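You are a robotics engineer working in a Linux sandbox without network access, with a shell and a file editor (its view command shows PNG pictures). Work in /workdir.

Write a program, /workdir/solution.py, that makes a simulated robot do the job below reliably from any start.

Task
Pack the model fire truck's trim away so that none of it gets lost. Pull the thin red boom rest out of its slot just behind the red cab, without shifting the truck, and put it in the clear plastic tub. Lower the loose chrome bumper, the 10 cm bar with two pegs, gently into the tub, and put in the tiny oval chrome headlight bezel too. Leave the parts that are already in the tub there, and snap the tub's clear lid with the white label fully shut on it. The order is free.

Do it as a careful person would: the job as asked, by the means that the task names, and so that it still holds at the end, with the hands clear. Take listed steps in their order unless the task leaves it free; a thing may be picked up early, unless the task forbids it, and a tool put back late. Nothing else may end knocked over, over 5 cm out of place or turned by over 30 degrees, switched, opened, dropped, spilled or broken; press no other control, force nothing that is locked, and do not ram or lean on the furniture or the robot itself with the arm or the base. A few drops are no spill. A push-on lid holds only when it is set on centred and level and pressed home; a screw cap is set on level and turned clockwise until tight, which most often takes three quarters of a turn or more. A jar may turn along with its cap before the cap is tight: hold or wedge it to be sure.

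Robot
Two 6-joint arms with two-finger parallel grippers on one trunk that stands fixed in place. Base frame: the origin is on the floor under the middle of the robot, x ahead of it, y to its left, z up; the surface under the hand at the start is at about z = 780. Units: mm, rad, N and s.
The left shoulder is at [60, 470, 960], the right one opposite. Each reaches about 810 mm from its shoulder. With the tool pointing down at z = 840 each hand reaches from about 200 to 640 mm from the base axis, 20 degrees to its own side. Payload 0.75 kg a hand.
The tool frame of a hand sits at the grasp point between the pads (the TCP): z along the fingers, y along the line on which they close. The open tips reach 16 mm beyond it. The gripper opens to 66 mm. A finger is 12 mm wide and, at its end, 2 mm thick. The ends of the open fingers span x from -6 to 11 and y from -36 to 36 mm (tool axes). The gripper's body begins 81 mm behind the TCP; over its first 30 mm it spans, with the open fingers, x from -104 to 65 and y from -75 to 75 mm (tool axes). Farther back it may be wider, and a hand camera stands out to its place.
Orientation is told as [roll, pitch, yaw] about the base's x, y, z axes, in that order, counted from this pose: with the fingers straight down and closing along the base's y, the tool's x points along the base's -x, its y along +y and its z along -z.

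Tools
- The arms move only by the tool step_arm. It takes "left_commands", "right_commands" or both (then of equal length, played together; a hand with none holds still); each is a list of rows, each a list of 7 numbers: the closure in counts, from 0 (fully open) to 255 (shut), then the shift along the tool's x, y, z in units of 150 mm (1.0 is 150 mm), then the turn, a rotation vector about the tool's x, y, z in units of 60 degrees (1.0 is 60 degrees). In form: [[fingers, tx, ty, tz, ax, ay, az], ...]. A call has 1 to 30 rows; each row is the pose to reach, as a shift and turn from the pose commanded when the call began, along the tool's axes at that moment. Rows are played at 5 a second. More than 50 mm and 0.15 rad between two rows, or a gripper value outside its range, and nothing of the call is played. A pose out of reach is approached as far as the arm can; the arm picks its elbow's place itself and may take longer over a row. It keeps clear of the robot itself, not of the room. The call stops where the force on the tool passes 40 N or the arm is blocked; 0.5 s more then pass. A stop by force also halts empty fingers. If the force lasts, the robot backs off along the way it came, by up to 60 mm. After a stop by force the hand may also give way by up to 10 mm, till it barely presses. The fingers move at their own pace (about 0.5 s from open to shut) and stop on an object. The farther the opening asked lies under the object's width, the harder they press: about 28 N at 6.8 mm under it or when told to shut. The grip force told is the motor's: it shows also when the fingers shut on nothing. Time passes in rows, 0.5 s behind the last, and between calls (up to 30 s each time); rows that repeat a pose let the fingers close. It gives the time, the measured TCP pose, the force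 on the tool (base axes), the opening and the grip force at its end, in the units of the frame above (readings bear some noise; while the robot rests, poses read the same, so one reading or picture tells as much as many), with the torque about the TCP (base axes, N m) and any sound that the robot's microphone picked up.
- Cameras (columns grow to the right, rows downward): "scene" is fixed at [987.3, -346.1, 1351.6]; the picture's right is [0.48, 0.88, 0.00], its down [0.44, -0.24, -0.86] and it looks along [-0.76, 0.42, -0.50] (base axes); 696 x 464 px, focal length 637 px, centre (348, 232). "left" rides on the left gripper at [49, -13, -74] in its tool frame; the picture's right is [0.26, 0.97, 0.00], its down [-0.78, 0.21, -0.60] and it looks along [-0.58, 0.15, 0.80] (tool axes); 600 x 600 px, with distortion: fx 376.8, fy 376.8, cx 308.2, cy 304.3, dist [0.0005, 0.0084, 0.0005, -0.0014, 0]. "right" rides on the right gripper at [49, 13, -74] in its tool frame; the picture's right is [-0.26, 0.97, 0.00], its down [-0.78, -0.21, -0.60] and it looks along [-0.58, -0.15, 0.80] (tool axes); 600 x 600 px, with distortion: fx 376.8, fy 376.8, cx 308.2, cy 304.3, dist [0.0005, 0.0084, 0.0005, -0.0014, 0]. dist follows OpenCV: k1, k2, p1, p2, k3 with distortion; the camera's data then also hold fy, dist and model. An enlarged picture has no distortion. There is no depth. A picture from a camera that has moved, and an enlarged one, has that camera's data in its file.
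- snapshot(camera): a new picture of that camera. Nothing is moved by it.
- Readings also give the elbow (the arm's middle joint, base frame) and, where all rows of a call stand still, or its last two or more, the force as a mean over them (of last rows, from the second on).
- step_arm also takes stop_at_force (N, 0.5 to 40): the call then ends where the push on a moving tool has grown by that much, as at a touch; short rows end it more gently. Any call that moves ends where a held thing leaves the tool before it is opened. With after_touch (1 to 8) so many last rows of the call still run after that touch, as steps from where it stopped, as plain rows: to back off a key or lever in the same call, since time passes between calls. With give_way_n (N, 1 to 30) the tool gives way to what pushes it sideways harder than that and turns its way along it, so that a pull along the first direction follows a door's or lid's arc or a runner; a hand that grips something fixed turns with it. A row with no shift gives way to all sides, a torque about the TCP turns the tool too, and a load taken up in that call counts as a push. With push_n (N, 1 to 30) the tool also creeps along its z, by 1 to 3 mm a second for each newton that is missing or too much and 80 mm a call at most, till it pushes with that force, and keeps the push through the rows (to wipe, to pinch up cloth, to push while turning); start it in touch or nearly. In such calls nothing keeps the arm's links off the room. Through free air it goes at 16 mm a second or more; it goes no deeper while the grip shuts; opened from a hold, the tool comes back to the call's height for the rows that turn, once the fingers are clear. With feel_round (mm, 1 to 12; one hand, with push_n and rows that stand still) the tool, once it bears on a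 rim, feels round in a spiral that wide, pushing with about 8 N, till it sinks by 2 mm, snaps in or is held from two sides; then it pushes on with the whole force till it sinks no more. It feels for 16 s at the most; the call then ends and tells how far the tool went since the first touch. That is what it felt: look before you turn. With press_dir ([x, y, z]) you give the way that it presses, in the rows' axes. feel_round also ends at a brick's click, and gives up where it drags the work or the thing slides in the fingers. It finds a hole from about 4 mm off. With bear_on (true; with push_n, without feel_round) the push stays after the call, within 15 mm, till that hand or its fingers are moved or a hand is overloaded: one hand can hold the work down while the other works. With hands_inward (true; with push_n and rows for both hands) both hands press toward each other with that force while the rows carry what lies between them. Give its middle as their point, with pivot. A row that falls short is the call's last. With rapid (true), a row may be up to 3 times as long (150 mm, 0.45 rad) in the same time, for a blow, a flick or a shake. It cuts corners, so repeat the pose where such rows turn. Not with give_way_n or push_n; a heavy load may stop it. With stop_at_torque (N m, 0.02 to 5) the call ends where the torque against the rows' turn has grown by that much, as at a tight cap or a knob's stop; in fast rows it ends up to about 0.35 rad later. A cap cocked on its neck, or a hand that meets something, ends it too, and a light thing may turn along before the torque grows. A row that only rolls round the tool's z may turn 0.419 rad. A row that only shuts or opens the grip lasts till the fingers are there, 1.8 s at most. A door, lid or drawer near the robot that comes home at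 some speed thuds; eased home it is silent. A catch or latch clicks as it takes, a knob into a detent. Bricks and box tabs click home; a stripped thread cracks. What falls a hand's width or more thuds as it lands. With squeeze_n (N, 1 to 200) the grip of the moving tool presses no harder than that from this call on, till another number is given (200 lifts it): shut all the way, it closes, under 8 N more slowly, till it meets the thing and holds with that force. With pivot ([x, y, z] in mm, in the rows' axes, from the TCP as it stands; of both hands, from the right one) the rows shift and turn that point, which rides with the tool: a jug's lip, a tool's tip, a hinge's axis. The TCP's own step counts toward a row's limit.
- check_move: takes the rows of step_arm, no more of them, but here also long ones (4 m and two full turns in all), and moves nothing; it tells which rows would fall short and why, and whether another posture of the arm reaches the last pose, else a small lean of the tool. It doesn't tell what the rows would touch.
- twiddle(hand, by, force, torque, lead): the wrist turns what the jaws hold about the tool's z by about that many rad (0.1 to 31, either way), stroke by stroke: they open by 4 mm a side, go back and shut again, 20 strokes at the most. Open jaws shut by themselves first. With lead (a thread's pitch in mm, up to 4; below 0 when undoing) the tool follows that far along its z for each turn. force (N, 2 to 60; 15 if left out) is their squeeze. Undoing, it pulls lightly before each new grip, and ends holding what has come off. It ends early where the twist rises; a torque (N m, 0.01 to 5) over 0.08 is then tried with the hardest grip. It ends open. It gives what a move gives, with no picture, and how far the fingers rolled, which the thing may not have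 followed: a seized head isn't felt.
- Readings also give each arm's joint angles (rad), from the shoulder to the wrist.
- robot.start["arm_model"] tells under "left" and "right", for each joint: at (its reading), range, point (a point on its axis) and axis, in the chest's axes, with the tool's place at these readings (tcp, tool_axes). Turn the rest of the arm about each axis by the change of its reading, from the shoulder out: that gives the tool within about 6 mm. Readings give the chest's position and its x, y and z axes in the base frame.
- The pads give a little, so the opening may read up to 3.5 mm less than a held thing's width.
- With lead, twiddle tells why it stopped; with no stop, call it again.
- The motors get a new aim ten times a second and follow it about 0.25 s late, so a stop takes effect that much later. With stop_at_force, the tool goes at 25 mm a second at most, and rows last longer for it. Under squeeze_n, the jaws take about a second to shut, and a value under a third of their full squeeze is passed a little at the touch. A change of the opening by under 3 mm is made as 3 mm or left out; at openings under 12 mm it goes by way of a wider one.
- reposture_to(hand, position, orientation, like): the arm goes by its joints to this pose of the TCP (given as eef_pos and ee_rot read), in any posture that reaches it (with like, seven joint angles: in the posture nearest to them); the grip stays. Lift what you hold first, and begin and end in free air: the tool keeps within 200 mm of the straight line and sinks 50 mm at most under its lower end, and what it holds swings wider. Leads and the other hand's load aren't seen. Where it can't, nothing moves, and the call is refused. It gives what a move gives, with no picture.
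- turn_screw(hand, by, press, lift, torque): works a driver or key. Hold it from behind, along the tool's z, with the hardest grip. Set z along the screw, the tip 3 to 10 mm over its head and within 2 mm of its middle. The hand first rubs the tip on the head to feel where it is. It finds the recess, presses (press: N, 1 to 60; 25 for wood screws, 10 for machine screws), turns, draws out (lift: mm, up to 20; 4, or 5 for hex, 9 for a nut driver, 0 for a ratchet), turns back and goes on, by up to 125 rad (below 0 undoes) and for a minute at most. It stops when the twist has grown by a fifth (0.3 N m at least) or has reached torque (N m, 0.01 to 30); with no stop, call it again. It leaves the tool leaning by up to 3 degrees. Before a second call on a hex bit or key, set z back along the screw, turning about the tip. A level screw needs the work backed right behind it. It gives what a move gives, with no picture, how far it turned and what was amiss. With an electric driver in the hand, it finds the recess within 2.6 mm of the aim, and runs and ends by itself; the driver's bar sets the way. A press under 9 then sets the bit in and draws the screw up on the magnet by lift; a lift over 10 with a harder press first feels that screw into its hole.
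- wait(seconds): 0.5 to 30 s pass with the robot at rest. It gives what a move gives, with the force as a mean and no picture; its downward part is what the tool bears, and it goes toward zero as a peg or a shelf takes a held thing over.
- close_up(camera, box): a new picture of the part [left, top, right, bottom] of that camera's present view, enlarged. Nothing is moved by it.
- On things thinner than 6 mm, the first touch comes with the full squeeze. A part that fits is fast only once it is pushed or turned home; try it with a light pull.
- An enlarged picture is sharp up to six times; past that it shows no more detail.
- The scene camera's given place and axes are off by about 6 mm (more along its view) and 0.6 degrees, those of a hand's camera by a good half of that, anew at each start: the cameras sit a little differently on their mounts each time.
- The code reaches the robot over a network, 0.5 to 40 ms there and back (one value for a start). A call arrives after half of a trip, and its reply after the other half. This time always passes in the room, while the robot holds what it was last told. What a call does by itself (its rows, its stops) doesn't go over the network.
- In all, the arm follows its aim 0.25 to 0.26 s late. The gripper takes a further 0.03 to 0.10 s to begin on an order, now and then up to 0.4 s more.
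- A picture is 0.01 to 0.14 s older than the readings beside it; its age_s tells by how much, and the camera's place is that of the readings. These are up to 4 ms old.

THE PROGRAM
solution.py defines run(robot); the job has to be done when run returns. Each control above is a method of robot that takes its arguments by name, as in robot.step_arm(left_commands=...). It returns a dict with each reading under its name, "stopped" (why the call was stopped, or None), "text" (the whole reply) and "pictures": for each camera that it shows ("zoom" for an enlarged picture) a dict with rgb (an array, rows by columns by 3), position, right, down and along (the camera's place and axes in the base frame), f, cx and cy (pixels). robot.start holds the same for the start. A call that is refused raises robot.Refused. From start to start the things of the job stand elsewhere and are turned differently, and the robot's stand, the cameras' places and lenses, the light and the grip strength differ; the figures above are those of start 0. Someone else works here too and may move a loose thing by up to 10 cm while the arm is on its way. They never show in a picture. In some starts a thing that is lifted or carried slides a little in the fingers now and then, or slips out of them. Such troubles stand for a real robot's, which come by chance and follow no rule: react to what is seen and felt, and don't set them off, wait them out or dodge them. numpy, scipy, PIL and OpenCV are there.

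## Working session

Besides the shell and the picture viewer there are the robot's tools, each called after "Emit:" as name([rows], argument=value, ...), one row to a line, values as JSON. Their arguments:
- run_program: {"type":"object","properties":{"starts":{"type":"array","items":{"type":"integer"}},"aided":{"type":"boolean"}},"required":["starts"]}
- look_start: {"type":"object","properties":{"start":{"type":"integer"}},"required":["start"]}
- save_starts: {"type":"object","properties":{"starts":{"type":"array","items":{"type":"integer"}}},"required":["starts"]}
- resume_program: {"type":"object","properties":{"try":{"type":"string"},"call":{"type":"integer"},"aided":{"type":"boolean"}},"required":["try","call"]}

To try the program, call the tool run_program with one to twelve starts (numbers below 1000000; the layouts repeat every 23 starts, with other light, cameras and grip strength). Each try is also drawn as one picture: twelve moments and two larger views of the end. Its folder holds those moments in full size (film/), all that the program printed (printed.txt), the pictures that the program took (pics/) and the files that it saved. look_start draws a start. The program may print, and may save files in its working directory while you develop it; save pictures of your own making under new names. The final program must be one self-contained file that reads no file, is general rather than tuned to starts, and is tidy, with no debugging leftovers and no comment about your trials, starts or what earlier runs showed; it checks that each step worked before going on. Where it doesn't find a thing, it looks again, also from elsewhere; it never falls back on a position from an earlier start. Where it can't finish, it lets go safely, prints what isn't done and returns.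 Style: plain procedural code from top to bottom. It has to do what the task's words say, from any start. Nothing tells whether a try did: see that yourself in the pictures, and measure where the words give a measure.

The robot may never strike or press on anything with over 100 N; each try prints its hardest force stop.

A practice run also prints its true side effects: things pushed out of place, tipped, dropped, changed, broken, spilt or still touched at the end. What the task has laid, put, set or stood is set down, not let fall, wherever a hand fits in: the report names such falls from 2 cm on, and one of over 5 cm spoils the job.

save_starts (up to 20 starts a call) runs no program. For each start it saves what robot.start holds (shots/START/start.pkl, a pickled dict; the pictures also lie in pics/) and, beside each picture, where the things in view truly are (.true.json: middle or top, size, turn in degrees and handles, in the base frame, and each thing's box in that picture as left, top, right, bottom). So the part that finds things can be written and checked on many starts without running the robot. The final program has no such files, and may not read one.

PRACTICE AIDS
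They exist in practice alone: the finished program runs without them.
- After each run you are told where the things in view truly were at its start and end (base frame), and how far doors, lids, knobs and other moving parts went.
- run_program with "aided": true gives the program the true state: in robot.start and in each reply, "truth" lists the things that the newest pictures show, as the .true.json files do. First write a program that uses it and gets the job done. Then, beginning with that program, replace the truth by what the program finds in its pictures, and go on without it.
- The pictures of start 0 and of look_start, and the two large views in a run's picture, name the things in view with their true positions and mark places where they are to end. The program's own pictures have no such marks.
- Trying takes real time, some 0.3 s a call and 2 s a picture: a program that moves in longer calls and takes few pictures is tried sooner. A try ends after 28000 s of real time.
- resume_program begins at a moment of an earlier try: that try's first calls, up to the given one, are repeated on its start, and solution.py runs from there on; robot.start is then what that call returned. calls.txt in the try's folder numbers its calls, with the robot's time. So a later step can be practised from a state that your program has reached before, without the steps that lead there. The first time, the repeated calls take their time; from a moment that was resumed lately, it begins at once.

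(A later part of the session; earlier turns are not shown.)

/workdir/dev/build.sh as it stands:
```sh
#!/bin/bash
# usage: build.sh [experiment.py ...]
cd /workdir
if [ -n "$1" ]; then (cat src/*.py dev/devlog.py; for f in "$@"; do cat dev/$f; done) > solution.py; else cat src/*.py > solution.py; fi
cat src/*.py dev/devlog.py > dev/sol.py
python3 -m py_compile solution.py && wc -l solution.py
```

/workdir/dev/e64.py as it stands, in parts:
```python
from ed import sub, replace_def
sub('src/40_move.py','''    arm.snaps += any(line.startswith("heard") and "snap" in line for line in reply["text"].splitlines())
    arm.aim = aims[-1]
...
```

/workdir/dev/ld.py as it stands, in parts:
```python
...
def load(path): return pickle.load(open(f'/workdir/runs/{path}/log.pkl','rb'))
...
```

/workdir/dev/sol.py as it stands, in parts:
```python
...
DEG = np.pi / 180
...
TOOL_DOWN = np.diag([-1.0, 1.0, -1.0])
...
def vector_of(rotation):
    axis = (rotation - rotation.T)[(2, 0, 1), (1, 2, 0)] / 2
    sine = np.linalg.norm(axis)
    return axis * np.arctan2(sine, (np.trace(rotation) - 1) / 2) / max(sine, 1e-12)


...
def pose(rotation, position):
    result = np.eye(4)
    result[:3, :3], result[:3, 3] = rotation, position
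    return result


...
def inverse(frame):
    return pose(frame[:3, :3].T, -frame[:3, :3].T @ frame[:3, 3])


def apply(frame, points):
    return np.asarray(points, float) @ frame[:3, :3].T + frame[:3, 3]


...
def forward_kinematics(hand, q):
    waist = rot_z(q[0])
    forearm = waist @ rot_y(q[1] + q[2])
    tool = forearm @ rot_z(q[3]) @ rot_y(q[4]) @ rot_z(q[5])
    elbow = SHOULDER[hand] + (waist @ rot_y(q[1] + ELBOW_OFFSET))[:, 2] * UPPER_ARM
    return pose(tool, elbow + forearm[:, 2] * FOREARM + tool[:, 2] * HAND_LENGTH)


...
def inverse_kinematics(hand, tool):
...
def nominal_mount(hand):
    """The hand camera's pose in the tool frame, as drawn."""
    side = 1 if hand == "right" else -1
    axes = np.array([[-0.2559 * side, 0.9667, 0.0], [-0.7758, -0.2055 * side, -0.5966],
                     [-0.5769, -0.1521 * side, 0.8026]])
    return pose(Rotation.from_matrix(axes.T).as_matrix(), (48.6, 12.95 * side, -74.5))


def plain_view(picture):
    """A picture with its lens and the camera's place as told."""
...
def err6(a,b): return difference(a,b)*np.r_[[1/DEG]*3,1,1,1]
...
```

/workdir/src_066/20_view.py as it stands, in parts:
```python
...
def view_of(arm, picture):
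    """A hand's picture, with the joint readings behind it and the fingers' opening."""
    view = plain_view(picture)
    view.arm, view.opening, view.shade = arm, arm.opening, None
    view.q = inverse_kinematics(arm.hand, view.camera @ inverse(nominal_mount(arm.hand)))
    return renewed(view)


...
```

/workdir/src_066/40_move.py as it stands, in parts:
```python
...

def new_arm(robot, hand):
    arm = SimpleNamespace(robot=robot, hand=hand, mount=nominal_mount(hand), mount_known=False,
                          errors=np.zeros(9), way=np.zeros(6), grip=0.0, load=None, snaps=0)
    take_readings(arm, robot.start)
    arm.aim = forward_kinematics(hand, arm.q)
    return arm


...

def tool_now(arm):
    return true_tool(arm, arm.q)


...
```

View /workdir/dev/o.png

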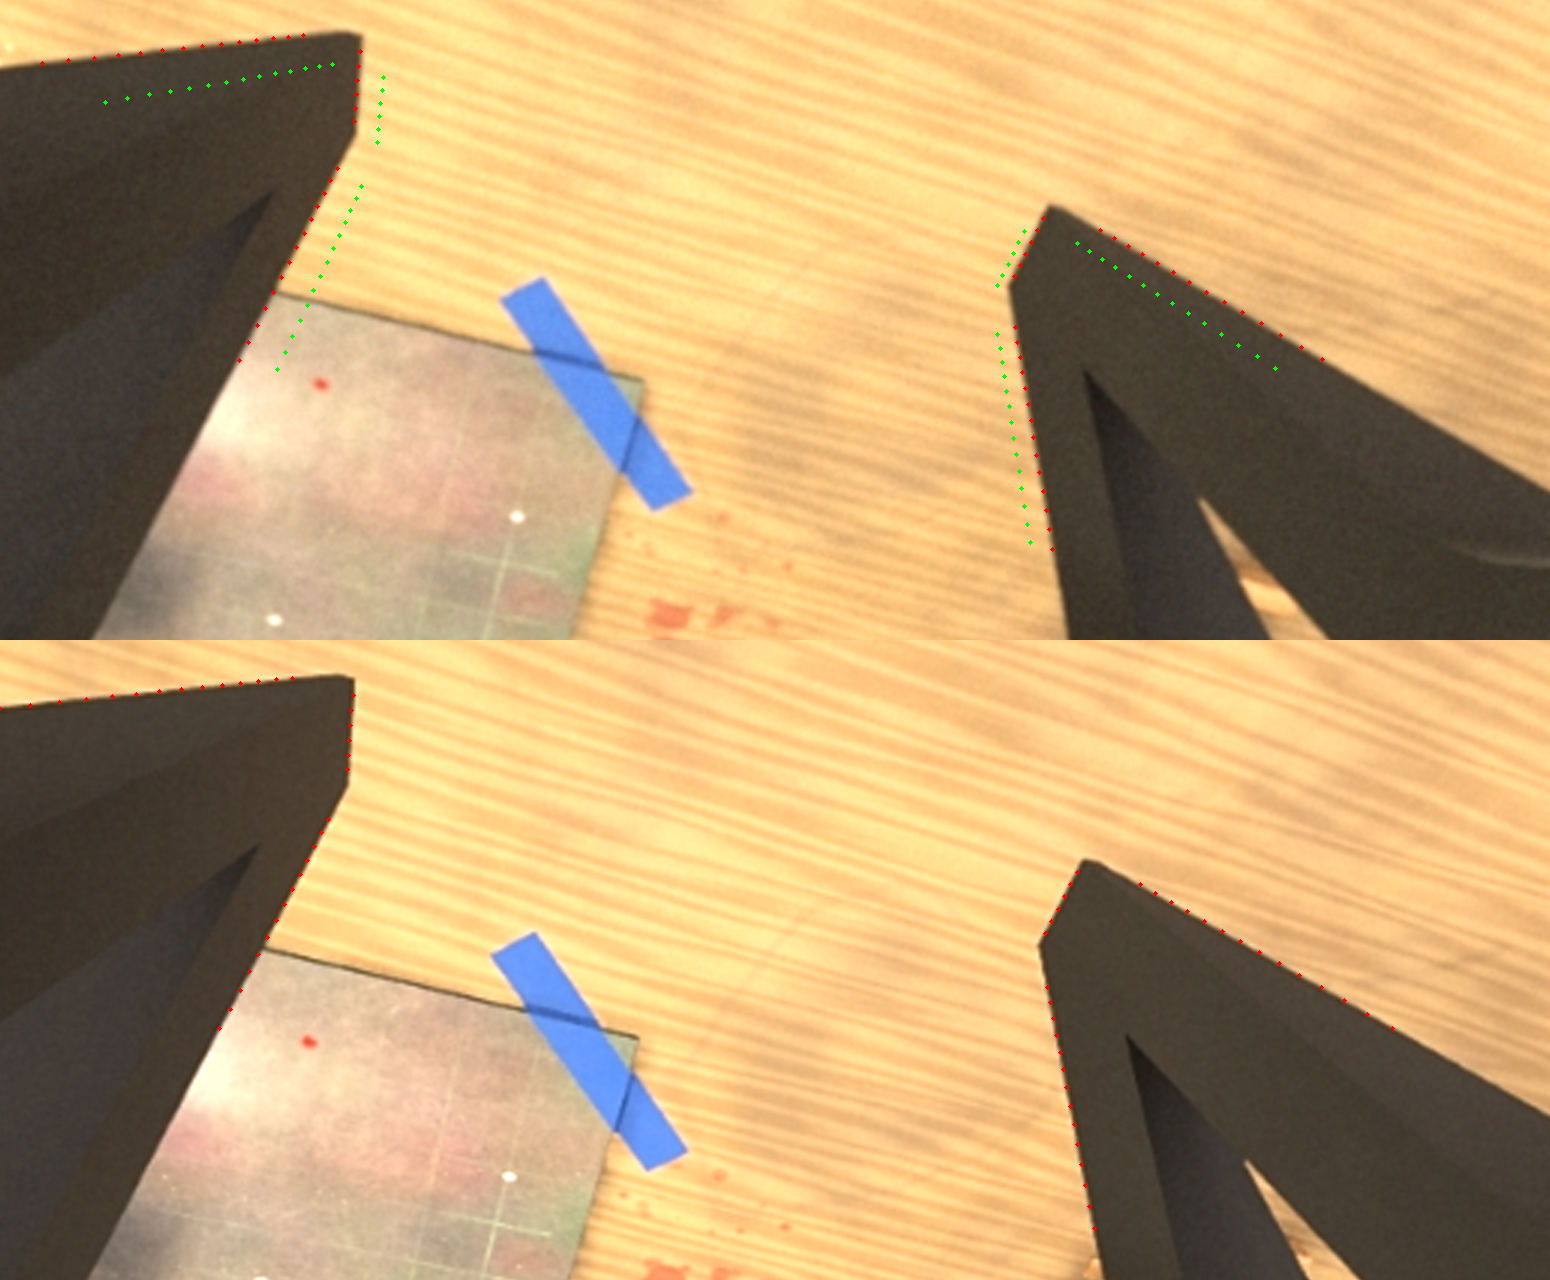

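Emit:
save_starts(starts=[5000,3022])

```text
shots/5000: start.pkl, pics/000_scene.true.json, pics/000_right.true.json, pics/000_left.true.json
shots/3022: start.pkl, pics/000_scene.true.json, pics/000_right.true.json, pics/000_left.true.json
```

```bash
cd /workdir/dev; cat > st.py <<'E'
from ld import *
for s in (5000,3022):
    r=pickle.load(open(f'/workdir/shots/{s}/start.pkl','rb'))
    for h in('left','right'):
        tool=pose(Rotation.from_euler('xyz',r[h+'_ee_rot']).as_matrix()@TOOL_DOWN,r[h+'_eef_pos'])
        v=plain_view(r['pictures'][h]); print(s,h,err6(inverse(tool)@v.camera,nominal_mount(h)),r[h+'_eef_pos'],r[h+'_grip_width'])
# same pose in both runs: features on the table
A=[e for e in load('067_start5000') if 'view' in e]; B=[e for e in load('046_start3022') if 'view' in e]
sift=cv2.SIFT_create(4000,contrastThreshold=0.015)
for k in range(6):
    a,b=A[k]['view'],B[k]['view']; print(k,A[k]['hand'],'dq',(a['q']-b['q'])/DEG)
    ka,da=sift.detectAndCompute(cv2.cvtColor(a['rgb'],cv2.COLOR_RGB2GRAY),None); kb,db=sift.detectAndCompute(cv2.cvtColor(b['rgb'],cv2.COLOR_RGB2GRAY),None)
    m=[x for x,y in cv2.BFMatcher().knnMatch(da,db,2) if x.distance<.75*y.distance]
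    pa=np.array([ka[x.queryIdx].pt for x in m]); pb=np.array([kb[x.trainIdx].pt for x in m])
    H,inl=cv2.findHomography(pb,pa,cv2.RANSAC,1.5); inl=inl.ravel()>0
    res=cv2.perspectiveTransform(pb[None],H)[0]-pa
    J=lambda p:np.sqrt(abs(np.linalg.det(np.diff(cv2.perspectiveTransform(np.array([[p,np.add(p,(1,0)),np.add(p,(1,1))]],float),H)[0],axis=0))))
    print('   n',inl.sum(),'rms',res[inl].std(),'scale top/mid/bottom',np.array([J((300,60)),J((300,300)),J((300,540))])*100)
E
python3 st.py
```

```text
5000 left [-0.11 -0.06  0.02 -3.8   1.55  5.22] [394.2, 202.4, 1016.2] 66.0
5000 right [-0.1  -0.01  0.02 -0.14  0.7  -0.03] [283.8, -59.9, 1054.8] 66.0
3022 left [ 0.01 -0.01 -0.1  -0.55  0.48 -0.05] [307.8, 175.8, 1058.6] 65.9
3022 right [-0.02  0.02 -0.01 -0.75 -0.07 -0.11] [282.0, -68.4, 1049.5] 65.9
0 left dq [-0.29  0.59  0.41  0.32 -1.22 -0.18]
   n 372 rms 0.5231585614257788 scale top/mid/bottom [98.62 98.27 97.93]
1 left dq [ 0.69  0.12  1.78  0.13 -1.82  1.18]
   n 323 rms 0.5130627869509088 scale top/mid/bottom [100.02  99.6   99.18]
2 left dq [ 0.78  1.05  0.86 -0.23 -1.24  0.46]
   n 425 rms 0.537468465079673 scale top/mid/bottom [101.26 100.54  99.83]
3 right dq [ 0.43  0.65 -0.41  0.13  0.07  0.76]
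   n 386 rms 0.4864142969728431 scale top/mid/bottom [101.95 101.68 101.4 ]
4 right dq [-0.24 -1.23  1.3   0.31 -0.24  0.03]
   n 381 rms 0.49023353359515237 scale top/mid/bottom [100.7 100.6 100.5]
5 right dq [ 0.08  0.92 -2.16  0.6   1.28  0.12]
   n 402 rms 0.530225385553697 scale top/mid/bottom [ 99.22 100.27 101.33]
```

Emit:
save_starts(starts=[7000,7001,7002,7003,7004,7005,7006,7007,7008,7009,7010,7011,7012,7013,7014,7015,7016,7017,7018,7019])

```text
shots/7000: start.pkl, pics/000_scene.true.json, pics/000_right.true.json, pics/000_left.true.json
shots/7001: start.pkl, pics/000_scene.true.json, pics/000_right.true.json, pics/000_left.true.json
shots/7002: start.pkl, pics/000_scene.true.json, pics/000_right.true.json, pics/000_left.true.json
shots/7003: start.pkl, pics/000_scene.true.json, pics/000_right.true.json, pics/000_left.true.json
shots/7004: start.pkl, pics/000_scene.true.json, pics/000_right.true.json, pics/000_left.true.json
shots/7005: start.pkl, pics/000_scene.true.json, pics/000_right.true.json, pics/000_left.true.json
shots/7006: start.pkl, pics/000_scene.true.json, pics/000_right.true.json, pics/000_left.true.json
shots/7007: start.pkl, pics/000_scene.true.json, pics/000_right.true.json, pics/000_left.true.json
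shots/7008: start.pkl, pics/000_scene.true.json, pics/000_right.true.json, pics/000_left.true.json
shots/7009: start.pkl, pics/000_scene.true.json, pics/000_right.true.json, pics/000_left.true.json
shots/7010: start.pkl, pics/000_scene.true.json, pics/000_right.true.json, pics/000_left.true.json
shots/7011: start.pkl, pics/000_scene.true.json, pics/000_right.true.json, pics/000_left.true.json
shots/7012: start.pkl, pics/000_scene.true.json, pics/000_right.true.json, pics/000_left.true.json
shots/7013: start.pkl, pics/000_scene.true.json, pics/000_right.true.json, pics/000_left.true.json
shots/7014: start.pkl, pics/000_scene.true.json, pics/000_right.true.json, pics/000_left.true.json
shots/7015: start.pkl, pics/000_scene.true.json, pics/000_right.true.json, pics/000_left.true.json
shots/7016: start.pkl, pics/000_scene.true.json, pics/000_right.true.json, pics/000_left.true.json
shots/7017: start.pkl, pics/000_scene.true.json, pics/000_right.true.json, pics/000_left.true.json
shots/7018: start.pkl, pics/000_scene.true.json, pics/000_right.true.json, pics/000_left.true.json
shots/7019: start.pkl, pics/000_scene.true.json, pics/000_right.true.json, pics/000_left.true.json
```

Emit:
save_starts(starts=[2002,2007,3007,4017,4018,5001,5002,5003,5004,5005,5006,5007,5008,5009,5010,5011,1017,1011,4007,4008])

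```text
shots/2002: start.pkl, pics/000_scene.true.json, pics/000_right.true.json, pics/000_left.true.json
shots/2007: start.pkl, pics/000_scene.true.json, pics/000_right.true.json, pics/000_left.true.json
shots/3007: start.pkl, pics/000_scene.true.json, pics/000_right.true.json, pics/000_left.true.json
shots/4017: start.pkl, pics/000_scene.true.json, pics/000_right.true.json, pics/000_left.true.json
shots/4018: start.pkl, pics/000_scene.true.json, pics/000_right.true.json, pics/000_left.true.json
shots/5001: start.pkl, pics/000_scene.true.json, pics/000_right.true.json, pics/000_left.true.json
shots/5002: start.pkl, pics/000_scene.true.json, pics/000_right.true.json, pics/000_left.true.json
shots/5003: start.pkl, pics/000_scene.true.json, pics/000_right.true.json, pics/000_left.true.json
shots/5004: start.pkl, pics/000_scene.true.json, pics/000_right.true.json, pics/000_left.true.json
shots/5005: start.pkl, pics/000_scene.true.json, pics/000_right.true.json, pics/000_left.true.json
shots/5006: start.pkl, pics/000_scene.true.json, pics/000_right.true.json, pics/000_left.true.json
shots/5007: start.pkl, pics/000_scene.true.json, pics/000_right.true.json, pics/000_left.true.json
shots/5008: start.pkl, pics/000_scene.true.json, pics/000_right.true.json, pics/000_left.true.json
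shots/5009: start.pkl, pics/000_scene.true.json, pics/000_right.true.json, pics/000_left.true.json
shots/5010: start.pkl, pics/000_scene.true.json, pics/000_right.true.json, pics/000_left.true.json
shots/5011: start.pkl, pics/000_scene.true.json, pics/000_right.true.json, pics/000_left.true.json
shots/1017: start.pkl, pics/000_scene.true.json, pics/000_right.true.json, pics/000_left.true.json
shots/1011: start.pkl, pics/000_scene.true.json, pics/000_right.true.json, pics/000_left.true.json
shots/4007: start.pkl, pics/000_scene.true.json, pics/000_right.true.json, pics/000_left.true.json
shots/4008: start.pkl, pics/000_scene.true.json, pics/000_right.true.json, pics/000_left.true.json
```

```bash
cd /workdir/dev; cat > st2.py <<'E'
from ld import *
rows=[]
for f in sorted(glob.glob('/workdir/shots/*/start.pkl')):
    r=pickle.load(open(f,'rb')); s=f.split('/')[-2]
    for h in('left','right'):
        tool=pose(Rotation.from_euler('xyz',r[h+'_ee_rot']).as_matrix()@TOOL_DOWN,r[h+'_eef_pos'])
        v=plain_view(r['pictures'][h]); d=inverse(nominal_mount(h))@inverse(tool)@v.camera
        e=np.r_[vector_of(d[:3,:3])/DEG,d[:3,3]]; rows.append(e)
        if np.abs(e[3:]).max()>1.2: print(s,h,e)
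rows=np.array(rows); print(len(rows),np.median(rows,0),1.48*np.median(np.abs(rows-np.median(rows,0)),0))
E
python3 st2.py
```

```text
4008 right [ 0.04  0.03 -0.02 -1.23  0.22  0.03]
5000 left [-0.09  0.06  0.07  0.52  0.15  6.62]
5001 left [ 0.02 -0.06 -0.05 -0.63  0.26  1.53]
164 [ 0.    0.01 -0.01 -0.12  0.07 -0.07] [0.07 0.06 0.06 0.62 0.43 0.34]
```

```bash
cd /workdir; python3 - <<'E'
import re
p='src/40_move.py'; s=open(p).read()
old=s[s.index('def new_arm('):s.index('def tool_now(')]
new='''def tool_as_read(reply, hand):
    turn = Rotation.from_euler("xyz", reply[hand + "_ee_rot"]).as_matrix()
    return pose(turn @ TOOL_DOWN, reply[hand + "_eef_pos"])


def stated_mount(reply, hand):
    """The mount that a hand camera's stated places go by: as drawn, but for a shift beyond the readings' noise."""
    mount = nominal_mount(hand)
    shift = apply(inverse(tool_as_read(reply, hand) @ mount), np.array(reply["pictures"][hand]["position"], float))
    return mount @ pose(np.eye(3), np.where(np.abs(shift) > (2.0, 2.0, 1.0), shift, 0.0))


def new_arm(robot, hand):
    arm = SimpleNamespace(robot=robot, hand=hand, mount=nominal_mount(hand), mount_known=False,
                          stated_mount=stated_mount(robot.start, hand), errors=np.zeros(9), way=np.zeros(6),
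                          grip=0.0, load=None, snaps=0)
    take_readings(arm, robot.start)
    arm.aim = forward_kinematics(hand, arm.q)
    return arm


def take_readings(arm, reply):
    arm.q = inverse_kinematics(arm.hand, tool_as_read(reply, arm.hand))
    arm.opening = float(reply[arm.hand + "_grip_width"])


'''
open(p,'w').write(s.replace(old,new))
p='src/20_view.py'; s=open(p).read()
assert s.count('view.camera @ inverse(nominal_mount(arm.hand))')==1
open(p,'w').write(s.replace('view.camera @ inverse(nominal_mount(arm.hand))','view.camera @ inverse(arm.stated_mount)'))
E
grep -n "nominal_mount" src/*.py; dev/build.sh; cd dev; python3 - <<'E'
from ld import *
for f in sorted(glob.glob('/workdir/shots/*/start.pkl')):
    r=pickle.load(open(f,'rb'))
    for h in('left','right'):
        d=(inverse(nominal_mount(h))@stated_mount(r,h))[:3,3]
        if np.abs(d).max()>1e-6: print(f,h,d)
E
cd ..; dev/build.sh trace.py
```

```text
src/20_view.py:5:def nominal_mount(hand):
src/25_hand.py:39:    nominal = nominal_mount(arm.hand)
src/40_move.py:19:    mount = nominal_mount(hand)
src/40_move.py:25:    arm = SimpleNamespace(robot=robot, hand=hand, mount=nominal_mount(hand), mount_known=False,
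1843 solution.py
/workdir/shots/5000/start.pkl left [-0.    0.    6.62]
/workdir/shots/5001/start.pkl left [0.   0.   1.53]
1971 solution.py
```

Emit:
run_program(starts=[5000], aided=true)

```text
start 5000: the program ran to its end; ended at 407 s after 224 calls; force stops 0; side effects: none; picture: runs/071_start5000/film.png
truly, at the start (base frame, mm): boom rest middle [638.0, 53.0, 854.0], turned -89.0 degrees; parts tub middle [370.0, 44.0, 805.0], turned -105.0 degrees; chrome bumper middle [302.0, 252.0, 792.0], turned 27.0 degrees; headlight bezel middle [244.0, 168.0, 782.0], turned -113.0 degrees; roof beacon middle [392.0, 59.0, 786.0], turned -109.0 degrees; model extinguisher middle [335.0, 71.0, 785.0], turned -109.0 degrees; model extinguisher middle [328.0, 50.0, 785.0], turned -99.0 degrees; roof beacon middle [381.0, 28.0, 786.0], turned -109.0 degrees; truck cab middle [637.0, 128.0, 841.0], turned -89.0 degrees; tub lid middle [380.0, -150.0, 783.0], turned -90.0 degrees; front left wheel middle [595.0, 104.0, 804.0], turned to -0.0 degrees (shut 0.0, open 360.0); magnifier head middle [652.0, 268.0, 1254.0], turned to -0.0 degrees (shut -15.0, open 60.0); model fire truck middle [640.0, -49.0, 824.0], turned -89.0 degrees; rear left wheel middle [608.0, -175.0, 804.0], turned to -0.0 degrees (shut 0.0, open 360.0); mirror head middle [752.0, 130.0, 785.0], turned -90.0 degrees; mirror head middle [774.0, 158.0, 785.0], turned -90.0 degrees
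truly, at the end (base frame, mm): boom rest middle [345.0, 16.0, 783.0], turned -119.0 degrees; parts tub middle [374.0, 42.0, 805.0], turned -105.0 degrees; chrome bumper middle [427.0, 32.0, 794.0], turned 0.0 degrees; headlight bezel middle [369.0, 64.0, 783.0], turned 165.0 degrees; wax tin middle [555.0, -480.0, 787.0], turned -90.0 degrees; cement brush middle [545.0, -661.0, 783.0], turned -92.0 degrees; dusting brush middle [507.0, -684.0, 785.0], turned -89.0 degrees; wide paint brush middle [580.0, -662.0, 784.0], turned -86.0 degrees; fine paint brush middle [612.0, -661.0, 783.0], turned -89.0 degrees; mixing cup middle [670.0, -570.0, 801.0], turned -90.0 degrees
truly, parts that move: front left wheel turns from 0 (shut) to 360 (open) degrees: -0 at the start, -2.1 to 0.1 on the way, -2.1 at the end; magnifier head turns from -15 (shut) to 60 (open) degrees: -0 at the start, -0 to -0 on the way, -0 at the end; rear left wheel turns from 0 (shut) to 360 (open) degrees: -0 at the start, -2.1 to -0 on the way, -2.1 at the end; clothes peg leg turns from 0 (shut) to 14 (open) degrees: -0 at the start, -0 to -0 on the way, -0 at the end; clothes peg leg turns from 0 (shut) to 14 (open) degrees: -0 at the start, -0 to -0 on the way, -0 at the end; clothes peg leg turns from 0 (shut) to 14 (open) degrees: -0 at the start, -0 to -0 on the way, -0 at the end; clothes peg leg turns from 0 (shut) to 14 (open) degrees: -0 at the start, -0 to -0 on the way, -0 at the end
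The trim is in the tub and the lid is shut.
 217   390s        !! stopped None ['heard: snap']
```

```bash
cd /workdir; python3 dev/digest.py 071; grep -n -B1 -A1 -i "force\|stop" runs/066_start5008/calls.txt | head; dev/build.sh; awk 'length>120' solution.py | wc -l; cp solution.py solution_072.py; rm -rf src_072; cp -r src src_072
```

```text
071_start5000 cal@ ['37'] 
   take lbu:14.3 lbo:2.4 lbe:6.8 rli:7.7 | afar ++++++++++ | TTTTTT insp TTTT
    arr!185 SETT [1.1 1.4 1.1 1.5] P10T [-0.2 0.2 -0.2 0.2]
1843 solution.py
0
```

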